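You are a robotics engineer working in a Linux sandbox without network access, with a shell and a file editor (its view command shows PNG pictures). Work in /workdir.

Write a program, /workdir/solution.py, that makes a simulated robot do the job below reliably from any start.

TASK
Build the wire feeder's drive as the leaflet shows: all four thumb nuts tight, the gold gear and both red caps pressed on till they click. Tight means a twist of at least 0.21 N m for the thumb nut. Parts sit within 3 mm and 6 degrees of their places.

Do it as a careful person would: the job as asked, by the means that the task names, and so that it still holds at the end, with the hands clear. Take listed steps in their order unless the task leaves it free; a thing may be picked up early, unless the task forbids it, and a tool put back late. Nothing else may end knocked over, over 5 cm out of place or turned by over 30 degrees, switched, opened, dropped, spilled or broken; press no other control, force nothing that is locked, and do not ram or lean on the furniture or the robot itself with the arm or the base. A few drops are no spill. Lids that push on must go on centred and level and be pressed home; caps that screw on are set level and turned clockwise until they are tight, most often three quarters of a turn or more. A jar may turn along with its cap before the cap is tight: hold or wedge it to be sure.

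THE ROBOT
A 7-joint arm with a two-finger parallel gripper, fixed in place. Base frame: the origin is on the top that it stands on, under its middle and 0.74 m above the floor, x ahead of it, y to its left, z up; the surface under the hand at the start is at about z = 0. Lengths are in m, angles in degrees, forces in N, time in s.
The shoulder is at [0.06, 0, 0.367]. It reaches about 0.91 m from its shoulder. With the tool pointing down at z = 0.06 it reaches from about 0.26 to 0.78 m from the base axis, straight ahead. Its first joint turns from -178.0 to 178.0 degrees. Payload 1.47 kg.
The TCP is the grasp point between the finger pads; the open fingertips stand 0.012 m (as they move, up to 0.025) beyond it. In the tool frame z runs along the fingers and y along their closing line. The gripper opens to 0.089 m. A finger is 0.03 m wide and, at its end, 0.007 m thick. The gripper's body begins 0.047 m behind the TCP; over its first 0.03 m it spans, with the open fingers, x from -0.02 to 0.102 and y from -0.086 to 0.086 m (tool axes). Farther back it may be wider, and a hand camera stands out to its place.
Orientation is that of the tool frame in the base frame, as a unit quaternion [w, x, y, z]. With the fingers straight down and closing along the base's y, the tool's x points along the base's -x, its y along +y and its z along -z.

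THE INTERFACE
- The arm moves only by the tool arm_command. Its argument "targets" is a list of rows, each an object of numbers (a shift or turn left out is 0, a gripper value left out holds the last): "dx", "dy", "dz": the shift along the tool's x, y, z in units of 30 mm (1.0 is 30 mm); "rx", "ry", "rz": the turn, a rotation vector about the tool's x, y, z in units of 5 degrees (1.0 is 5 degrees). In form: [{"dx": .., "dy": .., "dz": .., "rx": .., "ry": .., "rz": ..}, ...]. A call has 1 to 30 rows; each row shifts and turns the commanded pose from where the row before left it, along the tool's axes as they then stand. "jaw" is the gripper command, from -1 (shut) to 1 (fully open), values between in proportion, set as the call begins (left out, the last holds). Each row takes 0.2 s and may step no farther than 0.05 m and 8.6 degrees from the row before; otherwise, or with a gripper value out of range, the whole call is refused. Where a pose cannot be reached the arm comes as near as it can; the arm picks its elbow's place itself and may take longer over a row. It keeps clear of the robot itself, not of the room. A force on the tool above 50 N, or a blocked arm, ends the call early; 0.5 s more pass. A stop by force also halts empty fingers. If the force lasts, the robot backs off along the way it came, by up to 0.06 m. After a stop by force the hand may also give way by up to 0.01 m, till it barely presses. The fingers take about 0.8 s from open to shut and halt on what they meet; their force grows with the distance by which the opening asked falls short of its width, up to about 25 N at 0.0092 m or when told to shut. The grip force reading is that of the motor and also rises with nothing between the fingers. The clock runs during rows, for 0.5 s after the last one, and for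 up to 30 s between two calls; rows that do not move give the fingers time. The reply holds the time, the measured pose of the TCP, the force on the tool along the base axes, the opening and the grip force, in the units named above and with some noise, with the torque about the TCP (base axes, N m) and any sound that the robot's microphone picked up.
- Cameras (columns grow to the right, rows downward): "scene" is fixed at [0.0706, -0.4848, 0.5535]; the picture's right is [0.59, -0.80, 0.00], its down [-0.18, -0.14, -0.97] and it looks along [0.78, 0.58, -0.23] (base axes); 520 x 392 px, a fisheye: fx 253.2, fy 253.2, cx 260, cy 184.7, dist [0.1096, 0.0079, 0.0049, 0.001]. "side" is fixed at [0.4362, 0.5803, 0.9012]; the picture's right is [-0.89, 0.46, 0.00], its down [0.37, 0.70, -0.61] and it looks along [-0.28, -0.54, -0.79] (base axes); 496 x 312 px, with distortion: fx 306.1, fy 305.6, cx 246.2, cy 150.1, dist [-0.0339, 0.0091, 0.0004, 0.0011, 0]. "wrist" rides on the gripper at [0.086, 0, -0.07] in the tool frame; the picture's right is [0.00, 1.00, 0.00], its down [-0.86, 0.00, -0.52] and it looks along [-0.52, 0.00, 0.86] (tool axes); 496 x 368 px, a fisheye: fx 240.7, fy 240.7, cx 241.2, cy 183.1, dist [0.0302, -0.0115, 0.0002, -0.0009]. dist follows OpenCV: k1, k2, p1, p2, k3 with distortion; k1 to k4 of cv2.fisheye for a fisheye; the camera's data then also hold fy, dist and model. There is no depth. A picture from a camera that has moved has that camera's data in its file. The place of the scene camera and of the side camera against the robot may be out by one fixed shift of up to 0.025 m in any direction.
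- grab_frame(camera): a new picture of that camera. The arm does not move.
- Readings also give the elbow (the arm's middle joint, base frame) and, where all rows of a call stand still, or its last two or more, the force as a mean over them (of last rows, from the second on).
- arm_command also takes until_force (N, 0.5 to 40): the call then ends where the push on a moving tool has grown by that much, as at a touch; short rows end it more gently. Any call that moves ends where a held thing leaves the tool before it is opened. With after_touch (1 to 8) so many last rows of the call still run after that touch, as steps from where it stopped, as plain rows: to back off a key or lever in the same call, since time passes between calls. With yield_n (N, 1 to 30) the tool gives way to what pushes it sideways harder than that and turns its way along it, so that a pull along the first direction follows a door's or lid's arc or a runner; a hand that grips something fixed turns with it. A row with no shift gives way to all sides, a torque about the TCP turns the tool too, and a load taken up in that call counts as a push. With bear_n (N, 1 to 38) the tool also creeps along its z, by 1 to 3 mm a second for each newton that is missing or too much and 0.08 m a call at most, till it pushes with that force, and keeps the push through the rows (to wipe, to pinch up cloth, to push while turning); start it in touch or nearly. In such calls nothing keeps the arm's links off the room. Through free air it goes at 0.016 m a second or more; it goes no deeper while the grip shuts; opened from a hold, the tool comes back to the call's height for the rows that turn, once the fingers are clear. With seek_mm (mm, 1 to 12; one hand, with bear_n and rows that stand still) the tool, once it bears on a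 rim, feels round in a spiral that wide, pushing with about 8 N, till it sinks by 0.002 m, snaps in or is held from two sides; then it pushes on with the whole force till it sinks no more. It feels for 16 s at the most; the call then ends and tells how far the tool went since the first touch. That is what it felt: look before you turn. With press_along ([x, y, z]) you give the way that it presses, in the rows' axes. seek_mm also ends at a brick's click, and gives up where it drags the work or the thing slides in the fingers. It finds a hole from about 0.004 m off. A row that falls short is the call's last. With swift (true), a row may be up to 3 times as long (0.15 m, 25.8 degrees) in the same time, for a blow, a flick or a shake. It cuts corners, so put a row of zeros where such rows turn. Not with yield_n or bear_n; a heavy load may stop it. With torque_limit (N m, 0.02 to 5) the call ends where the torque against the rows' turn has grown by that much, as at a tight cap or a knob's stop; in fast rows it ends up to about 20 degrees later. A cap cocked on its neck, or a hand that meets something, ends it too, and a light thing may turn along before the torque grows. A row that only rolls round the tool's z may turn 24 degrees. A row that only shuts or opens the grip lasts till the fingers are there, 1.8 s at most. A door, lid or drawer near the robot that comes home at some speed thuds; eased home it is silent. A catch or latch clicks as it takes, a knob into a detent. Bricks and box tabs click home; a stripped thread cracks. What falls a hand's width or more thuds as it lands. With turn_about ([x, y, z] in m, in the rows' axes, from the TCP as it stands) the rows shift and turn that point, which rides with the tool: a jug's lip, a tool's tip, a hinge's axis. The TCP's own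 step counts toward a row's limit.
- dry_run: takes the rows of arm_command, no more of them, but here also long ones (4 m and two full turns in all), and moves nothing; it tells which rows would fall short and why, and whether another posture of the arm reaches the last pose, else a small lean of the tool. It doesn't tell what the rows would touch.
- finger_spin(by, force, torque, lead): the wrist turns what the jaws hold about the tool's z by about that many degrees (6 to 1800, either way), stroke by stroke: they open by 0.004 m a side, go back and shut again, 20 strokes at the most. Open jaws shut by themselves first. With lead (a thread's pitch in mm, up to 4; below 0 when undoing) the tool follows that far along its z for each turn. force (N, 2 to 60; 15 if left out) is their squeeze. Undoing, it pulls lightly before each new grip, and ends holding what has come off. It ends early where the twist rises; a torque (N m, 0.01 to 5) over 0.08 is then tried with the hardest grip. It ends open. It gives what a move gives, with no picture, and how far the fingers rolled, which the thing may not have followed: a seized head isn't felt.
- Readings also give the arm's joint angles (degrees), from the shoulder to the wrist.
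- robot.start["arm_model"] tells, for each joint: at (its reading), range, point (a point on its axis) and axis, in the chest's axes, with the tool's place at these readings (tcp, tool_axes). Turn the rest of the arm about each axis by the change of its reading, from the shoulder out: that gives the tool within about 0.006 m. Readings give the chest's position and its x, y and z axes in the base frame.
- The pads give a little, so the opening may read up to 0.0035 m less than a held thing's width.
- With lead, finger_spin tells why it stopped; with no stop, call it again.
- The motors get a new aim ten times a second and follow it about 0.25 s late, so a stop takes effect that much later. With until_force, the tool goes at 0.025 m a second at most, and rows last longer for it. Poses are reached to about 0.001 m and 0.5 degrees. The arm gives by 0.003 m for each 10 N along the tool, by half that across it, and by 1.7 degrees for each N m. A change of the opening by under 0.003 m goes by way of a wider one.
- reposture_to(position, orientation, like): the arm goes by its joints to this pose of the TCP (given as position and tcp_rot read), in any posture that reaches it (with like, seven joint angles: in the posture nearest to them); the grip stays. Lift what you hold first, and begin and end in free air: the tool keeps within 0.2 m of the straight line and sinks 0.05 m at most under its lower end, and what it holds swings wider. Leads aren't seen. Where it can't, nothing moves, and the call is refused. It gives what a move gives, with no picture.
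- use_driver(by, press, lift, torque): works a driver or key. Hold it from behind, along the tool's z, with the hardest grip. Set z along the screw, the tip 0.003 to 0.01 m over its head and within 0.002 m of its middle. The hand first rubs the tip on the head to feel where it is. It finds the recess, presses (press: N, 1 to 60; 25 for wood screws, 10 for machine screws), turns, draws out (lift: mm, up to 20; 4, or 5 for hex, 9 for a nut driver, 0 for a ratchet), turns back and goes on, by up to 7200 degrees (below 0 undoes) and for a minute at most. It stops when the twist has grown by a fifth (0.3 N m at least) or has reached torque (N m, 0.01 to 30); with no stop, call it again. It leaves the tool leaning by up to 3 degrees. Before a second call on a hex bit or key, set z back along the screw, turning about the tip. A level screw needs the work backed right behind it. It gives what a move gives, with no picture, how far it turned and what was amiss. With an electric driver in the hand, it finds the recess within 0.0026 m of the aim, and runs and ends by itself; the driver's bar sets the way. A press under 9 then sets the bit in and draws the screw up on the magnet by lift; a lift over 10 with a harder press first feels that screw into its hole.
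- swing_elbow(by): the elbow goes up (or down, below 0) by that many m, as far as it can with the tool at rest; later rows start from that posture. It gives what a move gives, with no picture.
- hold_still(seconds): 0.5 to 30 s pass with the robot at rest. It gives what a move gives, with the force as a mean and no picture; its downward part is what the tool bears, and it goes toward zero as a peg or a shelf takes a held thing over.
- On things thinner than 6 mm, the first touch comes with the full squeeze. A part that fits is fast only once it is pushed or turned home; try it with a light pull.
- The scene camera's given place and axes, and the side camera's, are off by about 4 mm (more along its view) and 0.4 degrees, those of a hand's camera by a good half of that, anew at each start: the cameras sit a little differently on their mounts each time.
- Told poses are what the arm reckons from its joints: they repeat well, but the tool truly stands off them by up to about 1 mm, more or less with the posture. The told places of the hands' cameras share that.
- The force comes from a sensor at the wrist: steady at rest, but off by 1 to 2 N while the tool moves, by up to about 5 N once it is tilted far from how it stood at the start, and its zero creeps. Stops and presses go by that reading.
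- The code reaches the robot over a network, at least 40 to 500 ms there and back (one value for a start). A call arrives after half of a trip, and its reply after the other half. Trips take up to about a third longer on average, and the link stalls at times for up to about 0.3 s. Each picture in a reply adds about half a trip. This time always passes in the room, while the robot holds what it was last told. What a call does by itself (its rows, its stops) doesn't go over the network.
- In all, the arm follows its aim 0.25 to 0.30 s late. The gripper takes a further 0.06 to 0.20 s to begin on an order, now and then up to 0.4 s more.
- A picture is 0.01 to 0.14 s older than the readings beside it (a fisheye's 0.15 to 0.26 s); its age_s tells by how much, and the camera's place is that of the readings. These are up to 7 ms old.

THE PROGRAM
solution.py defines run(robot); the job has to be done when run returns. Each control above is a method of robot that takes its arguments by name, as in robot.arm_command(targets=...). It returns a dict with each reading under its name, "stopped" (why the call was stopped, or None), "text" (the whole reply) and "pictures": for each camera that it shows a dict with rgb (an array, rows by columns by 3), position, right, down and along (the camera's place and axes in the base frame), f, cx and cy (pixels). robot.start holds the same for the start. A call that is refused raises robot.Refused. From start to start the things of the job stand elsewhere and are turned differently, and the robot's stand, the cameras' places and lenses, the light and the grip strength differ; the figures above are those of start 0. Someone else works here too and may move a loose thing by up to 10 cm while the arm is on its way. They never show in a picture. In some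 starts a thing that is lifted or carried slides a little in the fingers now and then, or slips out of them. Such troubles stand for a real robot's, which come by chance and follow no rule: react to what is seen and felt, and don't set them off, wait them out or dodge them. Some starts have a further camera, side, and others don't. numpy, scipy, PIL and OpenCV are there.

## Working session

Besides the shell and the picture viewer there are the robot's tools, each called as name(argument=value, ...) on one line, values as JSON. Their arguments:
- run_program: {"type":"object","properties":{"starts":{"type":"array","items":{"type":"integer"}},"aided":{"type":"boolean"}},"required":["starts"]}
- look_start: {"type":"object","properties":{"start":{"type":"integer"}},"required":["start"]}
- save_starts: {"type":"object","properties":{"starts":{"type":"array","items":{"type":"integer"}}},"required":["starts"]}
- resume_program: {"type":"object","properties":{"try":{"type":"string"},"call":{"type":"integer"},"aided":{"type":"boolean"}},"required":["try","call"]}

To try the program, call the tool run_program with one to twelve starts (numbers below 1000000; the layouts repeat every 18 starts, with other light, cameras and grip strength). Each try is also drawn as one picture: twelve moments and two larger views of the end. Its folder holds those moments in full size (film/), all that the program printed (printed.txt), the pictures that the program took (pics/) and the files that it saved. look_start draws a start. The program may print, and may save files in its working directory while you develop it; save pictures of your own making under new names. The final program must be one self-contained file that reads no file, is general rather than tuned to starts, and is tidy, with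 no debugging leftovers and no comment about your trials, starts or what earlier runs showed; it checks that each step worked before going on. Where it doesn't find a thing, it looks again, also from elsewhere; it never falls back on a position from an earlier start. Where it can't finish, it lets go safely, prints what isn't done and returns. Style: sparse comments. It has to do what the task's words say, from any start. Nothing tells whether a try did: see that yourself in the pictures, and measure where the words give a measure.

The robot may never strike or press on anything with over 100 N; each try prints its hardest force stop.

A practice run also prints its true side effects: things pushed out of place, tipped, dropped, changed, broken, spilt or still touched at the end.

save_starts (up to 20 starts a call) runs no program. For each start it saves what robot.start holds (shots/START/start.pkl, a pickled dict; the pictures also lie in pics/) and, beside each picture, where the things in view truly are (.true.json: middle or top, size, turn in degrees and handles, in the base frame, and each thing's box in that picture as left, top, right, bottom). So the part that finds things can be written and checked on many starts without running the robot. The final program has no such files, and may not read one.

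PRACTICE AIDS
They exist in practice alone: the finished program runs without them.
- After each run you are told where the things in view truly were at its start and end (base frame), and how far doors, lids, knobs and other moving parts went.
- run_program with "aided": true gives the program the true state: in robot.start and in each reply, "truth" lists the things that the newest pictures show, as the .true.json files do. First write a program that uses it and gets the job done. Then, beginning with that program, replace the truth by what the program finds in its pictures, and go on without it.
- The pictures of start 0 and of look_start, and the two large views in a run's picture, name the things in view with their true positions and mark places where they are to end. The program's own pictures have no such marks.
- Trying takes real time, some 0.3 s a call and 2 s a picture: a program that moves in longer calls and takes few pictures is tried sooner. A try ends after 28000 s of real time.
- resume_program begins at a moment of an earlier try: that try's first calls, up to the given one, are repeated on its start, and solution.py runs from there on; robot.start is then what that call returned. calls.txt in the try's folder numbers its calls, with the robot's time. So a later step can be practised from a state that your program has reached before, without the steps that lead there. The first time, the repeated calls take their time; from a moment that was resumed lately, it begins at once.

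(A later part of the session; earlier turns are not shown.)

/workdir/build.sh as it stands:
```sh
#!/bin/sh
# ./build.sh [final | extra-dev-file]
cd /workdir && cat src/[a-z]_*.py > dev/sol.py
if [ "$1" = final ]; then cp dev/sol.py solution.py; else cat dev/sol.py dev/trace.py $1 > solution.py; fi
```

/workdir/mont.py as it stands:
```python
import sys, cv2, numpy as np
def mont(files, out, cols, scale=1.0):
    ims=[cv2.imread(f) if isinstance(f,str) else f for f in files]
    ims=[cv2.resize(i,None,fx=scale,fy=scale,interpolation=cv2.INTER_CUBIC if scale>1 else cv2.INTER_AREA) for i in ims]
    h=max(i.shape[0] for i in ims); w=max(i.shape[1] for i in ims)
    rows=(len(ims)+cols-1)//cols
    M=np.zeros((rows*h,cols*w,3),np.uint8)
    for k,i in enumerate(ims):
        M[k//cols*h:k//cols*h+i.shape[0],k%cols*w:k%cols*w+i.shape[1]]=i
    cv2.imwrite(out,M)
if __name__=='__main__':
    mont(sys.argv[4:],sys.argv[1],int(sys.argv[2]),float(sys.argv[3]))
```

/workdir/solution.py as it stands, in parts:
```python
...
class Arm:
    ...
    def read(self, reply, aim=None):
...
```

```bash
cd /workdir && cat src/d_view.py src/e_scene.py src/f_find.py
```

```text
# ---------------------------------------------------------------- pictures

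def blur(image, sigma):
    return cv2.GaussianBlur(image.astype(np.float32), (0, 0), sigma)


def disc(size):
    return cv2.getStructuringElement(cv2.MORPH_ELLIPSE, (2 * int(round(size)) + 1,) * 2)


def sample(image, pixels):
    pixels = np.asarray(pixels, np.float32)
    if pixels.ndim == 2:
        return cv2.remap(image, pixels[None], None, cv2.INTER_LINEAR)[0]
    return cv2.remap(image, pixels, None, cv2.INTER_LINEAR)


class View:
    """A picture of the wrist camera; mount corrects the camera's told pose."""

    def __init__(self, picture, tool, gap, mount):
        self.rgb = np.asarray(picture["rgb"])
        self.focal = np.array([picture["f"], picture.get("fy", picture["f"])])
        self.centre = np.array([picture["cx"], picture["cy"]])
        self.distortion = np.r_[np.asarray(picture["dist"])[3::-1], 1]
        left, _, right = np.linalg.svd(np.array([picture["right"], picture["down"], picture["along"]]).T)
        self.told = shift(*1000 * np.asarray(picture["position"]))
        self.told[:3, :3] = left @ right
        self.tool, self.mount = tool, mount
        self.hand = gripper(gap).at(tool)
        self.smooth = blur(self.rgb, 0.7)
        self.log = np.log(self.smooth + 10)
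        red, green, blue = np.moveaxis(self.log, 2, 0)
        self.tint = np.dstack([red - blue, green - (red + blue) / 2, (red + green + blue) / 3])
        self.pixels = np.dstack(np.meshgrid(np.arange(self.rgb.shape[1]), np.arange(self.rgb.shape[0])))
        self.lit = (norm((self.pixels - self.centre) / self.focal) < 0.98).astype(np.float32)

    @property
    def pose(self):
        return self.told @ self.mount

    @property
    def eye(self):
        return self.pose[:3, 3]

    def lens(self, points):
        off_axis = np.hypot(points[..., 0], points[..., 1]) + 1e-9
        angle = np.arctan2(off_axis, points[..., 2])
        bent = angle * np.polyval(self.distortion, np.minimum(angle, 1.5) ** 2)
        return points[..., :2] * (bent / off_axis)[..., None] * self.focal + self.centre

    def project(self, points):
        return self.lens(apply(inv(self.pose), points))

    def rays(self, pixels):
        flat = (pixels - self.centre) / self.focal
        angle = bent = norm(flat)[..., None] + 1e-9
        for _ in range(4):
            angle = bent / np.polyval(self.distortion, angle ** 2)
        return np.concatenate([flat * np.sin(angle) / bent, np.cos(angle)], -1) @ self.pose[:3, :3].T

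    def unblocked(self, shape):
        """A mask of the pixels that see past the hand and the shape."""
        coarse = self.pixels[::3, ::3] + 1
        far = self.eye + 3000 * self.rays(coarse).reshape(-1, 3)
        hidden = (self.hand + shape).hides(self.eye, far).reshape(coarse.shape[:2])
        hidden = np.kron(hidden, np.ones((3, 3), np.uint8))[:self.lit.shape[0], :self.lit.shape[1]]
        return self.lit * (cv2.dilate(hidden, disc(1)) == 0)

    def outline(self, shape, pose, screen, spacing=4.0):
        """The shape's edges, in its own frame, that this picture shows past the screen."""
        eye = apply(inv(pose), self.eye)
        step = 2 ** round(np.log2(spacing * norm(eye) / self.focal[0]))
        edges = shape.edges(step, eye)
        edges = edges[~shape.core.hides(eye, edges[:, :3])]
        points = apply(pose, edges[:, :3])
        return edges[(sample(self.lit, self.project(points)) > 0.99) & ~(self.hand + screen).hides(self.eye, points)]

    def trace(self, edges, to_camera, reach):
        """Looks across each edge for the picture's own: its pixel, normal and a weight."""
        pixels = self.lens(apply(to_camera, edges[:, :3]))
        along = self.lens(apply(to_camera, edges[:, :3] + 0.1 * edges[:, 3:])) - pixels
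        along /= norm(along)[:, None] + 1e-9
        normals = along[:, ::-1] * [-1, 1]
        offsets = np.arange(-reach - 1, reach + 1.1, 0.5)
        line = pixels[:, None] + normals[:, None] * offsets[:, None]
        profile = sum(sample(self.smooth, line + k * along[:, None]) for k in (-1, 0, 1)) / 3
        slope = norm(profile[:, 2:] - profile[:, :-2]) / (profile.mean((1, 2))[:, None] + 25)
        before, here, after = slope[:, :-2], slope[:, 1:-1], slope[:, 2:]
        peaks = here * (here >= before) * (here >= after)
        best = np.arange(len(peaks)), (peaks * np.exp(-(offsets[2:-2] / reach) ** 2)).argmax(1)
        fine = 0.25 * (before - after)[best] / np.minimum((before - 2 * here + after)[best], -1e-6)
        found = pixels + normals * (offsets[2:-2][best[1]] + np.clip(fine, -0.25, 0.25))[:, None]
        return found, normals, ramp(peaks[best], 0.025, 0.09)


def fit(views, shape, model, spread, reaches, screen=Shape()):
    """Fits a shape's edges. model(x, view) is its pose in the view's camera; x is near zero, within spread.

    Returns x and the share of the edges that the pictures confirm.
    """
    spread = np.asarray(spread, float)
    x, support = np.zeros(len(spread)), 0.0
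    for reach in reaches:
        traces = []
        for view in views:
            edges = view.outline(shape, view.pose @ model(x, view), screen)
            if len(edges):
                traces.append((view, edges[:, :3], *view.trace(edges, model(x, view), reach)))
        if sum(len(t[1]) for t in traces) < 10:
            return x, 0.0

        def misfit(values):
            return np.concatenate([((view.lens(apply(model(values, view), points)) - found) * normals).sum(1)
                                   for view, points, found, normals, _ in traces])

        strength, error = np.concatenate([t[4] for t in traces]), misfit(x)
        slopes = np.array([misfit(x + 0.01 * unit) - error for unit in np.eye(len(x))]).T / 0.01
        for scale in (reach, reach / 2, reach / 4, reach / 4):
            weighted = slopes.T * strength / (1 + (error / scale) ** 2)
            change = -np.linalg.solve(weighted @ slopes + np.diag(spread ** -2), weighted @ error + x / spread ** 2)
            x, error = x + change, error + slopes @ change
        support = np.mean(strength * ramp(np.abs(error), 1.5, 0.5))
    return x, support


def fit_flat(views, shape, pose, reaches, screen=Shape(), spread=(10, 10, 10)):
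    """Fits a shape that may slide and turn on a level surface."""
    def slid(x):
        return shift(*pose[:2, 3] + x[:2]) @ turn(z=x[2]) @ shift(*-pose[:2, 3]) @ pose

    x, support = fit(views, shape, lambda x, view: inv(view.pose) @ slid(x), spread, reaches, screen)
    return slid(x), support


class Grid:
    """A square, level grid of points."""

    def __init__(self, centre, half, cell):
        self.cell, self.count = cell, int(half / cell)
        self.corner = np.asarray(centre[:2]) - self.count * cell
        steps = np.arange(2 * self.count + 1) * cell
        x, y = np.meshgrid(self.corner[0] + steps, self.corner[1] + steps)
        self.height = centre[2]
        self.points = np.dstack([x, y, np.full(x.shape, self.height)])

    def cells(self, points, eye):
        """Where the points appear on the grid from the eye, as column and row."""
        flat = eye[:2] + (points[:, :2] - eye[:2]) * (eye[2] - self.height) / (eye[2] - points[:, 2:])
        return (flat - self.corner) / self.cell

    def blend(self, views, layers, masks):
        """The mean of the views' layers on the grid, favouring steep views, and its weight."""
        total = weights = 0
        for view, layer, mask in zip(views, layers, masks):
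            pixels = view.project(self.points)
            weight = (sample(mask, pixels) > 0.99) * ((view.eye[2] - self.height) / norm(self.points - view.eye)) ** 6
            total, weights = total + (sample(layer, pixels).T * weight.T).T, weights + weight
        return (total.T / (weights.T + 1e-6)).T.astype(np.float32), weights


# ---------------------------------------------------------------- the bench

def bench_tint(views):
    """The bench is the bluest large surface in reach."""
    tints = np.vstack([view.tint[view.unblocked(STAND) > 0][::20] for view in views])
    tint = np.median(tints[tints[:, 0] < np.percentile(tints[:, 0], 20)], 0)
    for _ in range(5):
        tint = tints[(np.abs(tints - tint) < [0.08, 0.03, 0.6]).all(1)].mean(0)
    return tint


def against_bench(view, tint, mask):
    """Each pixel's tint less that of the bench round it."""
    small, usable = view.tint[::4, ::4], mask[::4, ::4]
    ground = tint
    for tolerance in ([0.09, 0.03, 0.7], [0.06, 0.02, 0.4], [0.05, 0.02, 0.3]):
        weight = usable * (np.abs(small - ground) < tolerance).all(2)
        ground = (blur(small * weight[..., None], 7) + 0.002 * tint) / (blur(weight, 7) + 0.002)[..., None]
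    return view.tint - cv2.resize(ground.astype(np.float32), view.tint.shape[1::-1])


def unlike_bench(difference):
    warm, green, light = np.moveaxis(difference, 2, 0)
    return np.maximum.reduce([ramp(warm - 1.5 * np.minimum(green, 0), 0.05, 0.14), ramp(np.abs(green), 0.04, 0.1),
                              ramp(-warm, 0.15, 0.3), ramp(light, 0.2, 0.4)])


def best_match(grid, layer, patches):
    """The pose on the grid at which weighted rectangles (x0, x1, y0, y1, weight) gather the most of the layer."""
    around = Grid((0, 0, 0), 1.3 * np.abs(np.array(patches)[:, :4]).max(), grid.cell).points
    best = -np.inf, None
    for yaw in range(0, 360, 4):
        x, y, _ = np.moveaxis(apply(turn(z=-yaw), around), 2, 0)
        areas = [((x > x0) & (x < x1) & (y > y0) & (y < y1), weight) for x0, x1, y0, y1, weight in patches]
        kernel = sum(area * weight / area.sum() for area, weight in areas)
        _, score, _, (column, row) = cv2.minMaxLoc(cv2.filter2D(layer, -1, kernel, borderType=cv2.BORDER_CONSTANT))
        if score > best[0]:
            best = score, shift(*grid.points[row, column]) @ turn(z=yaw)
    return best


class Bench:
    """The bench and what stays put on it: the plate, the leaflet and other tall things."""

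    def __init__(self, views):
        self.tint = bench_tint(views)
        masks = [view.unblocked(STAND.grown(5)) for view in views]
        differences = [against_bench(view, self.tint, mask) for view, mask in zip(views, masks)]
        unlike = [unlike_bench(difference) for difference in differences]
        grid = self.grid = Grid((*SHOULDER[:2], 0), 1100, 5)
        covered, weight = grid.blend(views, unlike, masks)
        bare = cv2.morphologyEx(np.uint8((covered < 0.7) & (weight > 0)), cv2.MORPH_OPEN, disc(4))
        _, labels, stats, _ = cv2.connectedComponentsWithStats(bare)
        hull = cv2.convexHull(cv2.findNonZero(np.uint8(labels == 1 + stats[1:, cv2.CC_STAT_AREA].argmax())))
        top = cv2.fillConvexPoly(np.zeros_like(bare), hull, 1)
        self.margins = grid.cell * cv2.distanceTransform(top, cv2.DIST_L2, 3)
        self.spots = grid.points[::4, ::4][grid.cell * cv2.distanceTransform(bare * top, cv2.DIST_L2, 3)[::4, ::4] > 35]

        raised = Grid((*SHOULDER[:2], PLATE_HEIGHT), 1100, 5)
        bright, _ = raised.blend(views, [np.clip(d[..., 2], -0.4, 0.25) for d in differences], masks)
        _, plate = best_match(raised, np.where(top, bright, 0.15), [
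            (-105, 105, -72, 62, 1), (-125, -105, -72, 62, -0.25), (105, 125, -72, 62, -0.25),
            (-105, 105, -92, -72, -0.25), (-105, 105, 62, 82, -0.25), (-18, 18, 65, 120, -0.1)])
        self.plate, self.plate_support = fit_flat(views, PLATE, plate, (6, 4, 3, 2), STAND)

        covered, _ = grid.blend(views, unlike, [view.unblocked(STAND + self.housing.grown(5)) for view in views])
        _, leaflet = best_match(grid, np.where(top, covered, 0.5), [
            (-212, 212, 0, 50, 1), (-212, 212, -30, 0, -0.6), (-290, -230, -10, 30, -0.2), (230, 290, -10, 30, -0.2)])
        self.leaflet, self.leaflet_support = fit_flat(views, LEAFLET, leaflet, (20, 12, 8, 5, 3), STAND, (40, 40, 10))

        self.tall = LEAFLET.at(self.leaflet) + box(-212, 212, 60, 280, 0, 110).at(self.leaflet)
        covered, _ = grid.blend(views, unlike, [view.unblocked(self.fixed.grown(12)) for view in views])
        depth = grid.cell * cv2.distanceTransform(np.uint8((covered > 0.85) & (self.margins > 15)), cv2.DIST_L2, 5)
        while depth.max() > 45:
            point, size = grid.points[np.unravel_index(depth.argmax(), depth.shape)], depth.max()
            self.tall += rod(size + 14, 0, 60, *point[:2]) + rod(size, 60, 160, *point[:2])
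            depth[norm(grid.points - point) + depth < size + 25] = 0

    @property
    def housing(self):
        return (HOUSING + STUDS).at(self.plate)

    @property
    def fixed(self):
        return STAND + self.housing + self.tall

    def margin(self, points):
        """How far the points lie inside the bench's edge."""
        return sample(self.margins, (np.asarray(points)[..., :2] - self.grid.corner) / self.grid.cell)


# ---------------------------------------------------------------- finding parts

PLAUSIBLE, SURE = 0.35, 0.55


class Sight:
    """A view sorted into the colours of the parts."""

    def __init__(self, view, tint, screen):
        self.view, self.screen = view, screen
        self.mask = view.unblocked(screen)
        difference = against_bench(view, tint, self.mask)
        warm, green, self.light = np.moveaxis(difference, 2, 0).copy()
        self.unlike = unlike_bench(difference)
        self.layers = {"yellow": ramp(green, 0.03, 0.09) * ramp(warm - green, 0.2, 0.32),
                       "green": ramp(green, 0.06, 0.18) * ramp(warm - green, 0.15, 0.05),
                       "red": ramp(-green, 0.1, 0.22) * ramp(warm, 0.3, 0.5),
                       "blue": ramp(-warm, 0.15, 0.35)}
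        coloured = cv2.dilate(np.maximum.reduce(list(self.layers.values())), disc(1))
        grey = np.maximum(self.unlike, ramp(-self.light, 0.7, 1.1)) * (1 - coloured)
        self.layers["black"] = grey * ramp(self.light, 0.2, 0.05)
        metal, creamy = grey * (0.4 + 0.6 * ramp(self.light, -0.4, -0.1)), ramp(blur(green, 1.5), -0.014, 0.002)
        self.layers["steel"] = metal * (1 - 0.4 * creamy)
        self.layers["white"] = metal * (0.6 + 0.4 * creamy)

    def pixel_size(self, point):
        return norm(point - self.view.eye) / self.view.focal[0]

    def seen(self, points):
        return sample(self.mask, self.view.project(points)).mean()

    def worth(self, point):
        steepness = self.view.eye[2] / norm(point - self.view.eye)
        return self.seen(Grid(point, 25, 5).points) ** 3 * steepness / self.pixel_size(point)


class Patch:
    """A sight round a point, laid flat, on which poses are rated at many shifts at once."""

    def __init__(self, sight, grid, colour):
        self.eye, self.grid = sight.view.eye, grid
        pixels = sight.view.project(grid.points)
        mask = sample(sight.mask, pixels)
        own = sample(sight.layers[colour], pixels)
        self.inside = mask * (2 * own - 1)
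        self.outside = mask * (1 - own - np.maximum(own, sample(sight.unlike, pixels)))
        self.light = sample(sight.light, pixels)
        down, right = np.gradient(blur(sample(sight.view.log, pixels), 0.8), axis=(0, 1))
        slopes = np.array([norm(right * np.sin(a) - down * np.cos(a)) for a in np.arange(8) * np.pi / 8])
        slopes = np.maximum(slopes - 0.5 * np.roll(slopes, 4, 0), 0)
        self.edges = (mask * slopes / (slopes + 0.06) + 0.3 * (1 - mask)).astype(np.float32)

    def rate(self, shape, pose, reach):
        """How well the colour and the edges agree, for each shift of up to reach cells."""
        def gather(image, *index):
            windows = np.lib.stride_tricks.sliding_window_view(image, (2 * reach + 1,) * 2, (-2, -1))
            rows, columns = (np.clip(i - reach, 0, windows.shape[-3] - 1) for i in index[-2:])
            return windows[(*index[:-2], rows, columns)].sum(0) / max(len(rows), 1)

        def spread_over(area):
            rows, columns = np.nonzero(area)
            chosen = (np.arange(min(120, len(rows))) * 0.618034 % 1 * len(rows)).astype(int)
            return rows[chosen], columns[chosen]

        eye = apply(inv(pose), self.eye)
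        body, hole = np.zeros((2, *self.inside.shape), np.uint8)
        for (own, half, _), corners in zip(shape.solids, shape.corners):
            hull = cv2.convexHull(np.int32(16 * self.grid.cells(apply(pose, corners), self.eye)))
            is_hole = half[2] == 0 and not shape.core.hides(eye, [own[:3, 3]])[0]
            cv2.fillConvexPoly(hole if is_hole else body, hull, 1, shift=4)
        inside = spread_over(cv2.erode(body, disc(1)) > hole)
        ring = spread_over(cv2.dilate(body, disc(1 + 4 / self.grid.cell)) > body)
        colour = gather(self.inside, *inside) + gather(self.outside, *ring)
        if hole.any():
            colour -= 0.5 * ramp(gather(self.light, *inside) - gather(self.light, *spread_over(hole)), 0.1, -0.1)

        edges = shape.edges(4, eye)
        edges = edges[~shape.core.hides(eye, edges[:, :3])]
        cells = self.grid.cells(apply(pose, edges[:, :3]), self.eye)
        along = self.grid.cells(apply(pose, edges[:, :3] + edges[:, 3:]), self.eye) - cells
        bins = np.rint(atan(along[:, 1], along[:, 0]) / 22.5).astype(int) % 8
        return colour / 2, gather(self.edges, bins, *np.rint(cells.T[::-1]).astype(int))


def identify(sights, point, kinds, fallen=(), floor=0.0):
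    """The part, of those kinds, that best explains the pictures near a point."""
    sights = sorted(sights, key=lambda sight: -sight.worth(point))[:3]
    sights = [sight for sight in sights if sight.worth(point) >= 0.4 * sights[0].worth(point)]
    grid = Grid(point, 85, np.clip(0.7 * sights[0].pixel_size(point), 1.2, 2))
    reach = int(20 / grid.cell)
    patches = {colour: [Patch(sight, grid, colour) for sight in sights] for colour in {kind.colour for kind in kinds}}

    def rating(kind, pose, cells):
        return np.mean([patch.rate(kind.shape, pose, cells) for patch in patches[kind.colour]], 0)

    guesses = []
    for kind in kinds:
        for rest in ((0, 0, 0), *(kind.tipped if kind in fallen else ())):
            best = {}
            for yaw in range(0, 360 if any(rest) else kind.period or 1, 6 if kind is ARM else 12):
                pose = shift(*point[:2], floor) @ turn(z=yaw) @ kind.resting(turn(*rest))
                _, score, _, cell = cv2.minMaxLoc(rating(kind, pose, reach).sum(0))
                if score > best.get(yaw // 90, Thing(kind, pose, -9)).score:
                    best[yaw // 90] = Thing(kind, shift(*(np.array(cell) - reach) * grid.cell) @ pose, score)
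            guesses += best.values()
    guesses.sort(key=lambda guess: -guess.score)
    guesses = [guess for guess in guesses[:6] if guess.score > guesses[0].score - 0.15]
    screen = sights[0].screen.near(point, 150)
    for guess in guesses:
        guess.pose, support = fit_flat([s.view for s in sights], guess.kind.shape, guess.pose, (4, 2.5, 2), screen)
        guess.score = (rating(guess.kind, guess.pose, 0).sum() + support) / 3
    return max(guesses, key=lambda guess: guess.score)


def find_parts(sights, bench, centre, reach, fallen=()):
    """The parts on the bench within reach of the centre."""
    grid = Grid((*centre[:2], 14), reach + 40, 4)
    colours = list(sights[0].layers)
    layers, _ = grid.blend([s.view for s in sights], [np.dstack(list(s.layers.values())) for s in sights],
                           [s.mask for s in sights])
    wanted = (bench.margin(grid.points) > 12) & (norm(grid.points[..., :2] - centre[:2]) < reach)
    seeds = []
    for family in (["red"], ["green"], ["blue"], ["yellow"], ["black", "steel", "white"]):
        strength = blur(layers[..., [colours.index(colour) for colour in family]].max(2), 2)
        peaks = wanted & (strength > 0.3) & (strength >= cv2.dilate(strength, disc(4)))
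        seeds += [(family, point) for point in grid.points[peaks][np.argsort(-strength[peaks])[:40]]]
    found = []
    for family, point in seeds:
        eye = max(sights, key=lambda sight: sight.worth(point)).view.eye
        if union(thing.shape for thing in found if thing.score > SURE).grown(2).hides(eye, [2 * point - eye])[0]:
            continue
        thing = identify(sights, point, [kind for kind in KINDS if kind.colour in family], fallen)
        rivals = [other for other in found if other.shape.distance([thing.middle])[0] < 4]
        if thing.score > max([PLAUSIBLE] + [other.score for other in rivals]):
            found = [other for other in found if other not in rivals] + [thing]
    return found


def find_load(sight, load):
    """How far a held part sits from where it should, across the fingers and along them."""
    view, kind = sight.view, load.kind
    patch = Patch(sight, Grid(apply(view.tool, load.middle), 85, 1.0), kind.colour)

    def fitted(start, spread):
        def slid(x):
            return view.tool @ shift(x[0], 0, start + x[1]) @ load.pose

        x, support = fit([view], kind.shape, lambda x, _: inv(view.pose) @ slid(x), spread, (4, 2, 2))
        return np.sum(patch.rate(kind.shape, slid(x), 0)) + support, x[0], start + x[1]

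    slides = [fitted(start, (0.001, 2)) for start in (-6, 4, 8, 12, 16)]
    return max([fitted(0, (2, 0.001))] + [slide for slide in slides if abs(slide[2]) > 3])[1:]
```

```bash
cd /workdir; cat dev/mock.py; cat dev/tl.py
```

```text
from tl import *
import sol,traceback
from multiprocessing import Pool
np.set_printoptions(precision=0)
B=pickle.load(open('dev/bench.pkl','rb'))
class Robot:
    class Refused(Exception): pass
    def __init__(s):
        s.aim=polar(0,400,300); s.q=track([0,-5,0,115,0,70,0],[s.aim])[-1]; s.gap=88.8; s.t=0; s.w=0; s.rep=0; s.start=s.reply()
    def reply(s):
        x,y,z,w=Rotation.from_matrix(s.aim[:3,:3]).as_quat()
        return {'position':s.aim[:3,3]/1000,'tcp_rot':[w,x,y,z],'joint angles':s.q,'finger_gap':s.gap/1000,'wrist_torque':[0,0,0],'force':[0,0,0],'stopped':None,'text':''}
    def arm_command(s,targets,jaw=None,**k):
        assert 1<=len(targets)<=30
        if jaw is not None: s.gap=max((jaw+1)*44.4,s.w)
        for r in targets:
            d=np.array([r['dx'],r['dy'],r['dz']])*30; a=np.array([r['rx'],r['ry'],r['rz']])*5
            assert norm(d)<50 and norm(a)<(8.6 if d.any() or a[:2].any() else 24),r
            s.aim=s.aim@shift(*d)@turn(*a); L=sol.LIMITS; sol.LIMITS=L+[-7,5]; p=track(s.q,[s.aim]); sol.LIMITS=L; s.t+=0.2
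            if p is None: raise Exception(f'cannot follow {unpolar(s.aim)} {s.q}')
            s.q=p[-1]
        s.t+=0.7; return s.reply()
    def reposture_to(s,position,orientation,like):
        P=np.array([chain(q)[0][:3,3] for q in np.linspace(s.q,like,15)])
        sink=min(P[0,2],P[-1,2])-P[:,2].min(); dev=norm(P-np.linspace(P[0],P[-1],15)).max()
        if sink>36 or dev>190: s.log.append(f'   reposture sink {sink:.0f} dev {dev:.0f} {s.q} {np.array(like)}')
        s.q=np.array(like); s.aim=chain(s.q)[0]; s.t+=4; s.rep+=1; return s.reply()
def one(n):
    cv2.setNumThreads(1)
    r=Robot(); job=Job(r); arm=job.arm; b=job.bench=B[n][0]; log=r.log=[]
    T=alltruth(n); job.loose=T+[t for t in (Thing(NAME[a],p,s) for a,p,s in B[n][1]) if t.score>.5 and min(norm(t.middle-o.middle) for o in T)>25]
    arm.obstacles=STAND+b.tall; arm.ground=box(-999,999,-999,999,-99,40)+box(-115,115,-82,126,-99,45).at(b.plate)
    job.look=lambda c,reach:[t for t in job.loose if norm(t.middle-c)<reach]
    bg=job.best_grip
    def best_grip(t,seats):
        g=bg(t,seats); r.w=g.width if g else 0
        if not g or g.seat is None: log.append(f'   {t.kind.name} r={radius(t.middle):.0f} {t.middle} '+(f'slanted {unpolar(g.tool)}' if g else 'NO GRIP'))
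        return g
    job.best_grip=best_grip; go=arm.go
    def go2(goal,gap=None,then=()):
        try: go(goal,gap,then)
        except Trouble: log.append(f'   go {unpolar(arm.aim)} {arm.joints} -> {unpolar(goal)} load {arm.load and arm.load.kind.name} room {room([arm.aim],arm.gap,arm.obstacles,arm.load):.0f} {room([goal],max(gap or 0,arm.gap),arm.obstacles,arm.load):.0f}'); raise
    arm.go=go2
    def line_up(seat):
        goal=seat@inv(arm.load.pose); arm.go(shift(z=arm.load.kind.travel+HOVER)@goal,then=[goal]); 
        if 0: log.append(f'{arm.load.kind.name} {unpolar(goal)[:4]} {arm.joints} room {room([goal],arm.width+7,job.standing):.1f} yaw {heading(inv(b.plate)@goal):.0f} t={r.t:.0f}')
        return goal
    job.line_up=line_up; job.insert=arm.move; S=[]
    def screw(g): arm.move(g); S.append(arm.roll_room(1)-arm.roll_room(-1)); arm.roll(arm.roll_room(1),0); arm.roll(-90,0)
    job.screw=screw; sol.print=lambda *a:log.append('   '+' '.join(a)); t0=time.process_time()
    try:
        for kind,place in STEPS:
            if not any(t.kind is kind for t in job.loose): log.append('   (none known) '+kind.name); job.built.append(Thing(kind,b.plate@place)); continue
            if not job.persist(lambda _:job.install(Thing(kind,b.plate@place)),3): log.append('   FAILED '+kind.name); job.built.append(Thing(kind,b.plate@place)); arm.load=None
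    except Exception: log.append(traceback.format_exc()[-100:])
    return '\n'.join([f'layout {n} sim {r.t:.0f} cpu {time.process_time()-t0:.0f} repostures {r.rep} strokes {S}']+list(dict.fromkeys(log)))
with Pool(2) as p:
    for o in p.imap(one,[int(a) for a in sys.argv[1:]] or range(18)): print(o,flush=True)
import sys; sys.path[:0]=['/workdir/dev','/workdir']
from sol import *
import pickle,glob,time
from mont import mont
np.set_printoptions(suppress=True,precision=2,linewidth=200)
def toview(l,mount=np.eye(4)):
    T=shift(*1000*l['p']); T[:3,:3]=l['R']
    v=View(l['pic'],T,l.get('gap',88.8),mount); v.truth=l['o'].get('truth',[]); v.tag=l['tag']; return v
def survey(s):
    return [toview(l) for l in pickle.load(open(glob.glob(f'/workdir/runs/00[67]_start{s}/log.pkl')[0],'rb'))]
def draw(view,items,scale=2,screen=Shape()):
    im=cv2.resize(np.ascontiguousarray(view.rgb[...,::-1]),None,fx=scale,fy=scale,interpolation=cv2.INTER_CUBIC)
    for shape,pose,col in items:
        E=view.outline(shape,pose,screen,2.5) if pose is not None else shape.edges(2,view.eye)
        for u,v in view.project(apply(pose if pose is not None else np.eye(4),E[:,:3])):
            u,v=int((u+.5)*scale),int((v+.5)*scale)
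            if 0<=u<im.shape[1] and 0<=v<im.shape[0]: im[v,u]=col; im[v,max(u-1,0)]=col
    return im
NAME={k.name:k for k in KINDS}; NAME['roll cap']=CAP
def truething(t):
    k=NAME[t['name']]; R=turn(z=t['yaw']+(180 if k is OUTLET else 0))
    return Thing(k,shift(*np.array(t['centre'][:2])*1000,t['foot_top_z'][0]*1000)@k.resting(R))
def alltruth(s):
    import json
    T=[]
    for v in survey(s): T+=v.truth
    for g in glob.glob(f'/workdir/shots/{s}/pics/*.true.json'):
        j=json.load(open(g)); T+=j if isinstance(j,list) else j['things']
    out=[]
    for t in T:
        t=truething(t)
        if all(norm(t.middle-o.middle)>10 for o in out): out.append(t)
    return out
def yawof(t): return atan(t.pose[1,0],t.pose[0,0])
def compare(F,T,centre=None,reach=1e9):
    msg=[];E=[];S=[]
    for t in T:
        if centre is not None and norm(t.middle[:2]-centre[:2])>reach: continue
        f=min(F,key=lambda f:norm(f.middle-t.middle),default=None)
        if f is None or norm(f.middle-t.middle)>20: msg.append(f'MISS {t.kind.name} {t.middle[:2].round()}'); continue
        E.append(norm(f.middle-t.middle)); S.append(f.score)
        if f.kind.name!=t.kind.name: msg.append(f'{t.kind.name}->{f.kind.name} {f.score:.2f}')
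        elif t.kind.period:
            e=wrap((yawof(f)-yawof(t))*360/t.kind.period)*t.kind.period/360
            if abs(e)>8: msg.append(f'yaw {t.kind.name} {e:.0f} {f.score:.2f}')
    ex=[f'{f.kind.name} {f.score:.2f}' for f in F if min(norm(f.middle-t.middle) for t in T)>20]
    return 'n=%d/%d err max %.1f score min %.2f med %.2f'%(len(F),len(T),max(E,default=0),min(S,default=0),np.median(S or [0])),msg,'extra',ex
```

```bash
cd /workdir && ./build.sh && python3 -c "import ast;ast.parse(open('solution.py').read())"
```

```text
(no output)
```

run_program(starts=[2,6], aided=true)

```text
start 2: the program ran to its end; ended at 276 s after 138 calls; force stops 0; side effects: feed arm is still touched; picture: runs/013_start2/film.png
truly, at the start (base frame, m): inlet guide middle [0.622, 0.155, 0.02], turned -63.0 degrees; middle guide middle [0.515, 0.135, 0.02], turned -131.0 degrees; outlet guide middle [0.313, -0.311, 0.02], turned 11.0 degrees; roll gear middle [0.531, 0.217, 0.014], turned 86.0 degrees; grooved roll middle [0.67, 0.354, 0.006], turned -25.0 degrees; pressure arm middle [0.356, -0.142, 0.019], turned 70.0 degrees; pressure roll middle [0.278, 0.163, 0.006], turned -50.0 degrees; roll gear middle [0.291, -0.39, 0.014], turned 14.0 degrees; grooved roll middle [0.425, -0.163, 0.006], turned -130.0 degrees; pressure arm middle [0.218, -0.122, 0.019], turned -161.0 degrees; pressure roll middle [-0.044, -0.22, 0.006], turned 86.0 degrees; drive gear middle [0.642, 0.254, 0.012], turned -77.0 degrees; roll cap middle [0.555, 0.07, 0.008], turned 163.0 degrees; thumb nut middle [0.515, 0.041, 0.009], turned -24.0 degrees; thumb nut middle [0.327, 0.222, 0.009], turned 62.0 degrees; roll cap middle [0.083, -0.226, 0.008], turned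 36.0 degrees
truly, at the end (base frame, m): inlet guide middle [0.421, 0.056, 0.058], turned -135.0 degrees; middle guide middle [0.37, 0.005, 0.058], turned -135.0 degrees; outlet guide middle [0.319, -0.046, 0.058], turned -135.0 degrees; roll gear middle [0.38, 0.043, 0.06], turned 77.0 degrees; grooved roll middle [0.67, 0.354, 0.006], turned -25.0 degrees; pressure arm middle [0.434, 0.026, 0.065], turned -157.0 degrees; pressure roll middle [0.278, 0.163, 0.006], turned -50.0 degrees; roll gear middle [0.331, -0.005, 0.06], turned 70.0 degrees; grooved roll middle [0.425, -0.163, 0.006], turned -130.0 degrees; pressure arm middle [0.35, -0.123, 0.247], turned -155.0 degrees; pressure roll middle [-0.044, -0.22, 0.006], turned 86.0 degrees; drive gear middle [0.341, 0.034, 0.058], turned -92.0 degrees; roll cap middle [0.555, 0.07, 0.008], turned 163.0 degrees; thumb nut middle [0.515, 0.041, 0.009], turned -24.0 degrees; thumb nut middle [0.327, 0.222, 0.009], turned 62.0 degrees; roll cap middle [0.083, -0.226, 0.008], turned 36.0 degrees
Trying again: it found no way there; nothing moved.
Setting it down failed: it found no way there; nothing moved.
Setting it down failed: it found no way there; nothing moved.
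Setting it down failed: it found no way there; nothing moved.
Setting it down failed: it found no way there; nothing moved.
Setting it down failed: it found no way there; nothing moved.
Setting it down failed: it found no way there; nothing moved.
Setting it down failed: it found no way there; nothing moved.
Setting it down failed: it found no way there; nothing moved.
Setting it down failed: it found no way there; nothing moved.
Setting it down failed: it found no way there; nothing moved.
Setting it down failed: it found no way there; nothing moved.
Setting it down failed: it found no way there; nothing moved.
Not fitted: pressure arm, grooved roll, grooved roll, thumb nut, thumb nut, thumb nut, thumb nut, pressure roll, pressure roll, red cap, red cap.
sim 276 s, real 259 s, 138 calls

start 6: the program ran to its end; ended at 545 s after 293 calls; force stops 2, the hardest at 50 N; side effects: none; picture: runs/013_start6/film.png
truly, at the start (base frame, m): inlet guide middle [0.564, 0.089, 0.02], turned -48.0 degrees; middle guide middle [0.695, 0.291, 0.02], turned 140.0 degrees; outlet guide middle [0.149, -0.255, 0.02], turned 19.0 degrees; roll gear middle [0.508, 0.282, 0.014], turned -165.0 degrees; grooved roll middle [0.661, 0.349, 0.006], turned 107.0 degrees; pressure arm middle [0.732, 0.415, 0.019], turned -25.0 degrees; pressure roll middle [0.674, 0.143, 0.006], turned -21.0 degrees; roll gear middle [0.443, -0.017, 0.014], turned 2.0 degrees; grooved roll middle [0.553, 0.026, 0.006], turned 9.0 degrees; pressure arm middle [0.208, -0.074, 0.019], turned 16.0 degrees; pressure roll middle [0.347, -0.219, 0.006], turned -18.0 degrees; drive gear middle [0.575, 0.521, 0.012], turned -125.0 degrees; roll cap middle [0.358, 0.304, 0.008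], turned 104.0 degrees; thumb nut middle [0.543, 0.232, 0.009], turned 146.0 degrees; thumb nut middle [0.614, 0.213, 0.009], turned -132.0 degrees; roll cap middle [0.224, -0.164, 0.008], turned -140.0 degrees
truly, at the end (base frame, m): inlet guide middle [0.456, 0.162, 0.058], turned -135.0 degrees; middle guide middle [0.405, 0.111, 0.058], turned 45.0 degrees; outlet guide middle [0.354, 0.06, 0.058], turned -135.0 degrees; roll gear middle [0.367, 0.101, 0.06], turned -178.0 degrees; grooved roll middle [0.368, 0.102, 0.068], turned 61.0 degrees; pressure arm middle [0.384, 0.047, 0.065], turned 67.0 degrees; pressure roll middle [0.674, 0.143, 0.006], turned -21.0 degrees; roll gear middle [0.415, 0.149, 0.06], turned 27.0 degrees; grooved roll middle [0.415, 0.149, 0.068], turned 104.0 degrees; pressure arm middle [0.469, 0.132, 0.065], turned -157.0 degrees; pressure roll middle [0.347, -0.219, 0.006], turned -18.0 degrees; drive gear middle [0.376, 0.14, 0.058], turned -142.0 degrees; roll cap middle [0.358, 0.304, 0.008], turned 104.0 degrees; thumb nut middle [0.415, 0.149, 0.09], turned -71.0 degrees; thumb nut middle [0.614, 0.213, 0.009], turned -132.0 degrees; roll cap middle [0.224, -0.164, 0.008], turned -140.0 degrees
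Trying again: the inlet guide didn't go home.
Trying again: the fingers didn't get the drive gear.
Trying again: the thumb nut missed its stud.
Setting it down failed: the arm fell short of its aim.
Setting it down failed: the arm fell short of its aim.
Setting it down failed: the thumb nut slipped out of the fingers.
Trying again: the thumb nut missed its stud.
Trying again: the thumb nut missed its stud.
Trying again: the thumb nut missed its stud.
Trying again: the thumb nut missed its stud.
Trying again: the thumb nut missed its stud.
Trying again: the thumb nut missed its stud.
Trying again: the thumb nut missed its stud.
Not fitted: thumb nut, thumb nut, thumb nut, thumb nut, pressure roll, pressure roll, red cap, red cap.
sim 545 s, real 466 s, 293 calls
```

```bash
cd /workdir; cut -c1-200 runs/013_start2/out.txt | sed -n '1,75p'; echo ...; grep -n -B8 -m1 REFUSED runs/013_start2/out.txt | cut -c1-420
```

```text
   1.1 #1 arm 2 rz0 {'jaw': 1.0} [ 428.1 -200.5  410.7] F [-0.2, 0.2, 0.0] Tz 0.0 gap 88.9/0.0 [-59, -13, 28, 116, 6, 76, 146]   
   4.9 #2 rep 0 rz0  [ 411.3 -191.1  409.4] F [-0.1, 0.5, 0.0] Tz 0.01 gap 88.9/0.1 [-28, -15, 0, 119, 0, 76, 0]   
   7.6 #3 arm 9 rz31  [ 189.8 -225.5  170.3] F [0.1, -0.1, 0.0] Tz 0.01 gap 88.9/0.0 [-47, -25, -16, 170, -11, 35, 8]   
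   8.9 #4 rep 0 rz0  [ 190.  -225.3  169.6] F [-0.2, -0.1, 0.0] Tz 0.01 gap 88.9/0.2 [-59, -24, -2, 170, -1, 35, 1]   
  12.0 #5 arm 9 rz27  [  72.9 -400.1  411. ] F [-1.1, 0.1, 0.2] Tz 0.08 gap 88.9/0.1 [-90, -36, 1, 146, 2, 43, -2]   
  12.0 #6 pic 0
  14.7 #7 arm 7 rz-21  [ 223.7 -365.   409.8] F [-0.1, 0.0, 0.4] Tz 0.0 gap 88.9/0.0 [-79, -16, 11, 119, 3, 76, -3]   
  14.7 #8 pic 1
  17.3 #9 arm 6 rz-21  [ 347.7 -277.7  409.2] F [0.1, -0.2, 1.0] Tz -0.01 gap 88.9/0.0 [-64, -38, 17, 145, 17, 44, -13]   
  17.3 #10 pic 2
  20.0 #11 arm 7 rz-21  [ 431.8 -149.6  409.5] F [0.4, 0.2, -0.4] Tz 0.03 gap 88.9/0.0 [-57, -18, 30, 119, 9, 77, -8]   
  20.0 #12 pic 3
  23.0 #13 arm 8 rz-2  [303.9 -89.1 170.7] F [0.2, -0.2, -0.1] Tz 0.01 gap 88.9/0.1 [-48, -28, 34, 169, 26, 38, -18]   
  24.7 #14 rep 0 rz0  [304.5 -88.7 169.5] F [0.0, 0.0, 0.2] Tz 0.02 gap 88.9/0.0 [-20, -24, 0, 170, 0, 34, 0]   
  27.4 #15 arm 8 rz-19  [459.9  -0.1 410.3] F [0.7, 0.0, 1.4] Tz -0.01 gap 88.9/0.0 [-6, -37, 5, 146, 5, 43, -4]   
  27.4 #16 pic 4
  29.9 #17 arm 6 rz-21  [430.6 150.1 410.6] F [-0.4, -0.3, -0.1] Tz 0.0 gap 88.9/0.0 [4, -16, 16, 119, 5, 76, -4]   
  29.9 #18 pic 5
  32.5 #19 arm 6 rz-21  [347.6 277.3 410.4] F [0.8, 0.3, 1.3] Tz 0.03 gap 88.9/0.0 [21, -39, 20, 145, 20, 45, -15]   
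  32.5 #20 pic 6
  35.0 #21 arm 6 rz-21  [222.5 365.6 410.2] F [-0.1, -0.2, 0.1] Tz 0.0 gap 88.9/0.1 [26, -19, 34, 119, 10, 77, -9]   
  35.0 #22 pic 7
  37.6 #23 arm 6 rz-21  [ 73.4 399.4 410.3] F [0.2, 0.3, 0.0] Tz 0.03 gap 88.9/0.1 [48, -44, 33, 144, 35, 51, -27]   
  37.6 #24 pic 8
  47.7 #25 arm 16 rz83  [371.9   9.3 133.6] F [-0.1, 0.0, -0.2] Tz 0.01 gap 88.9/0.0 [-14, -5, 16, 161, 4, 24, -4]   
  47.7 #26 pic 9
  51.9 #27 arm 14 rz-100  [372.2   9.8 133.7] F [-0.3, -0.2, -0.2] Tz 0.02 gap 88.9/0.0 [-5, -5, 7, 161, 2, 24, -101]   
  51.9 #28 pic 10
  58.8 #29 arm 27 rz200  [371.2   9.4 134.3] F [-0.3, -0.1, 0.2] Tz 0.0 gap 88.9/0.1 [-18, -5, 21, 161, 5, 24, 97]   
  58.8 #30 pic 11
  58.8 plate [370.3   4.5  46. ] -134.89 mount [ 1.9 -1.1  2.2] [-0.37, 0.32, -0.0]
  58.8 found 3.4s 
         red cap [  83.5 -227.5    7.7] yaw 0 lean 0 sc 0.69 
         red cap [554.3  69.4   7.7] yaw -0 lean 0 sc 0.64 
         pressure arm [ 218.6 -122.4   19. ] yaw -161 lean 0 sc 0.68 
         pressure arm [ 356.2 -142.7   19. ] yaw 69 lean 0 sc 0.66 
         inlet guide [621.1 155.6  19.8] yaw -66 lean 0 sc 0.65 
         thumb nut [ 172.5 -204.6    8.5] yaw -0 lean 0 sc 0.69 
         drive gear [640.9 254.2  12. ] yaw -0 lean 0 sc 0.53 
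         thumb nut [514.9  40.5   8.5] yaw -0 lean 0 sc 0.69 
         thumb nut [ 310.7 -221.9    8.5] yaw -0 lean 0 sc 0.69 
         thumb nut [326.9 221.4   8.5] yaw -0 lean 0 sc 0.71 
         outlet guide [ 315.  -310.7   19.8] yaw -168 lean 0 sc 0.58 
         roll gear [ 291.7 -390.8   14. ] yaw -0 lean 0 sc 0.46 
         roll gear [530.7 216.5  14. ] yaw -0 lean 0 sc 0.46 
         pressure roll [ -43.3 -221.3    6. ] yaw -0 lean 0 sc 0.72 
         pressure roll [277.3 162.7   6. ] yaw -0 lean 0 sc 0.69 
         grooved roll [669.5 353.8   6. ] yaw 0 lean 0 sc 0.64 
         grooved roll [ 426.2 -163.     6. ] yaw 0 lean 0 sc 0.78 
         middle guide [515.5 135.5  19.8] yaw 46 lean 0 sc 0.70
  58.8 ===== step 0 outlet guide 0.0s [([-11.0, 260.0, 85.0, 56.0], np.float64(-9.4)), ([-11.0, 260.0, 85.0, -124.0], np.float64(-8.8))]
  58.8 grip 0.0s outlet guide [ 315.  -310.7   19.8] yaw -168 lean 0 sc 0.58 (array([ -49.9,  404.7,   46.9, -118.2,    0. ,    0. ]), np.float64(-8.3), '')
  67.6 #31 arm 11 rz70 {'jaw': -0.41} [ 319.9 -309.8   96.5] F [0.0, -0.2, 0.1] Tz 0.01 gap 25.8/0.1 [-50, 16, 0, 142, 0, 22, 118]   
  67.6 #32 pic 12
  67.6 found 0.1s 
         thumb nut [ 310.5 -222.1    8.5] yaw -0 lean 0 sc 0.72 
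         outlet guide [ 313.2 -311.1   19.8] yaw -170 lean 0 sc 0.69 
         roll gear [ 291.5 -390.7   14. ] yaw -0 lean 0 sc 0.57
  67.6 grip 0.0s outlet guide [ 313.2 -311.1   19.8] yaw -170 lean 0 sc 0.69 (array([ -50.1,  404.1,   46.9, -119.4,    0. ,    0. ]), np.float64(-8.2), '')
  69.5 #33 arm 1 rz2 {'jaw': -0.41} [ 319.1 -309.2   96.7] F [-0.3, -0.1, 0.0] Tz 0.01 gap 25.8/0.0 [-49, 16, -1, 143, 1, 21, 119]   
  72.3 #34 arm 5 rz-0 {'until_force': 5} [ 319.1 -310.4   46.5] F [0.1, 0.1, -0.1] Tz 0.01 gap 25.8/0.1 [-49, 26, -1, 141, 2, 14, 118]   
  73.7 #35 arm 1 rz0 {'jaw': -1.0} [ 319.  -310.3   46.6] F [0.0, -0.1, -0.1] Tz 0.01 gap 14.1/22.0 [-49, 26, -1, 141, 2, 14, 118]   
  80.7 #36 arm 30 rz-207  [318.5 -58.  156.9] F [-0.1, -0.3, -1.5] Tz 0.01 gap 14.1/21.5 [-26, -21, 16, 170, 11, 30, -57]   
  82.1 #37 arm 3 rz-7  [315.6 -50.4 106.7] F [0.1, 0.0, -1.2] Tz 0.01 gap 14.1/21.7 [-25, -6, 16, 171, 7, 15, -61]   
  82.1 #38 pic 13
  82.1 load [-0.3  0. ]
  82.1 goal [315.3 -50.4  84.3] plate shift [-0.33, 0.03, -0.28]
  84.9 #39 arm 4 rz0 {'until_force': 5} [314.9 -50.1  84.5] F [-0.8, -0.8, 0.1] Tz 0.02 gap 14.1/21.9 [-28, 1, 16, 171, -2, 8, -55] stopped in row 4: the force on the tool changed by as much as was as
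  84.9 touch at 0.2
  84.9 seated [-0.4  0.3  0.2]
  86.7 #40 arm 1 rz0 {'jaw': -0.55} [314.8 -50.1  84.4] F [0.1, 0.0, -0.3] Tz 0.02 gap 20.5/0.1 [-28, 1, 16, 171, -2, 8, -55]   
  88.0 #41 arm 2 rz0  [315.5 -49.5 134.1] F [-0.1, -0.4, -0.5] Tz 0.0 gap 20.5/0.1 [-24, -15, 17, 171, 11, 24, -63]   
  88.0 ===== step 1 middle guide 0.0s [([1.0, 310.0, 85.0, 44.0], np.float64(-9.6))]
  88.0 grip 0.0s middle guide [515.5 135.5  19.8] yaw 46 lean 0 sc 0.70 (array([ 16.6, 475.2,  46.9,  29.7,  -0. ,  -0. ]), np.float64(-9.3), '')
  90.6 #42 arm 9 rz-1 {'jaw': -0.41} [515.3 136.2  96.8] F [-0.3, -0.5, -0.1] Tz 0.0 gap 26.2/0.2 [-6, 27, 21, 126, -19, 30, -16]   
...
201- 242.8 #108 pic 26
202- 242.8 found 0.1s 
203-         pressure arm [ 218.2 -122.2   19. ] yaw -161 lean 0 sc 0.81
204- 242.8 grip 0.0s pressure arm [ 218.2 -122.2   19. ] yaw -161 lean 0 sc 0.81 (array([-32.7, 212.8,  28.9,  51.7,  -0. ,  -0. ]), np.float64(-8.9), '')
205- 245.5 #109 arm 1 rz0 {'jaw': -0.28} [ 239.4 -114.9   78.9] F [0.4, 0.2, -0.1] Tz 0.0 gap 31.5/0.0 [32, 47, -78, 163, -94, -46, 36]   
206- 248.3 #110 arm 5 rz-0 {'until_force': 5} [ 238.7 -114.4   28.3] F [0.3, -0.2, -0.3] Tz 0.0 gap 31.5/0.1 [21, 52, -62, 164, -75, -46, 22]   
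207- 249.6 #111 arm 1 rz0 {'jaw': -1.0} [ 238.6 -114.4   28.2] F [0.4, -0.1, -0.1] Tz -0.01 gap 20.1/22.5 [21, 52, -62, 164, -75, -46, 22]   
208- 253.3 #112 arm 14 rz84  [ 370.7 -112.7  255.4] F [0.4, 0.0, -0.9] Tz 0.01 gap 20.1/21.8 [46, 64, -103, 129, -118, -83, 160]   
209: 253.3 REFUSED reposture_to it found no way there; nothing moved {'position': [0.3043200814043362, -0.08892523726467387, 0.17], 'orientation': [5.164283172715044e-17, 0.8433914458128856, -0.5372996083468238, -3.290011227725321e-17], 'like': [-20.0, -24.48060727813611, -1.1927080055488188e-15, 170.03675202321062, -1.042066499639658e-15, 34.44384188873089, 45.0]}
```

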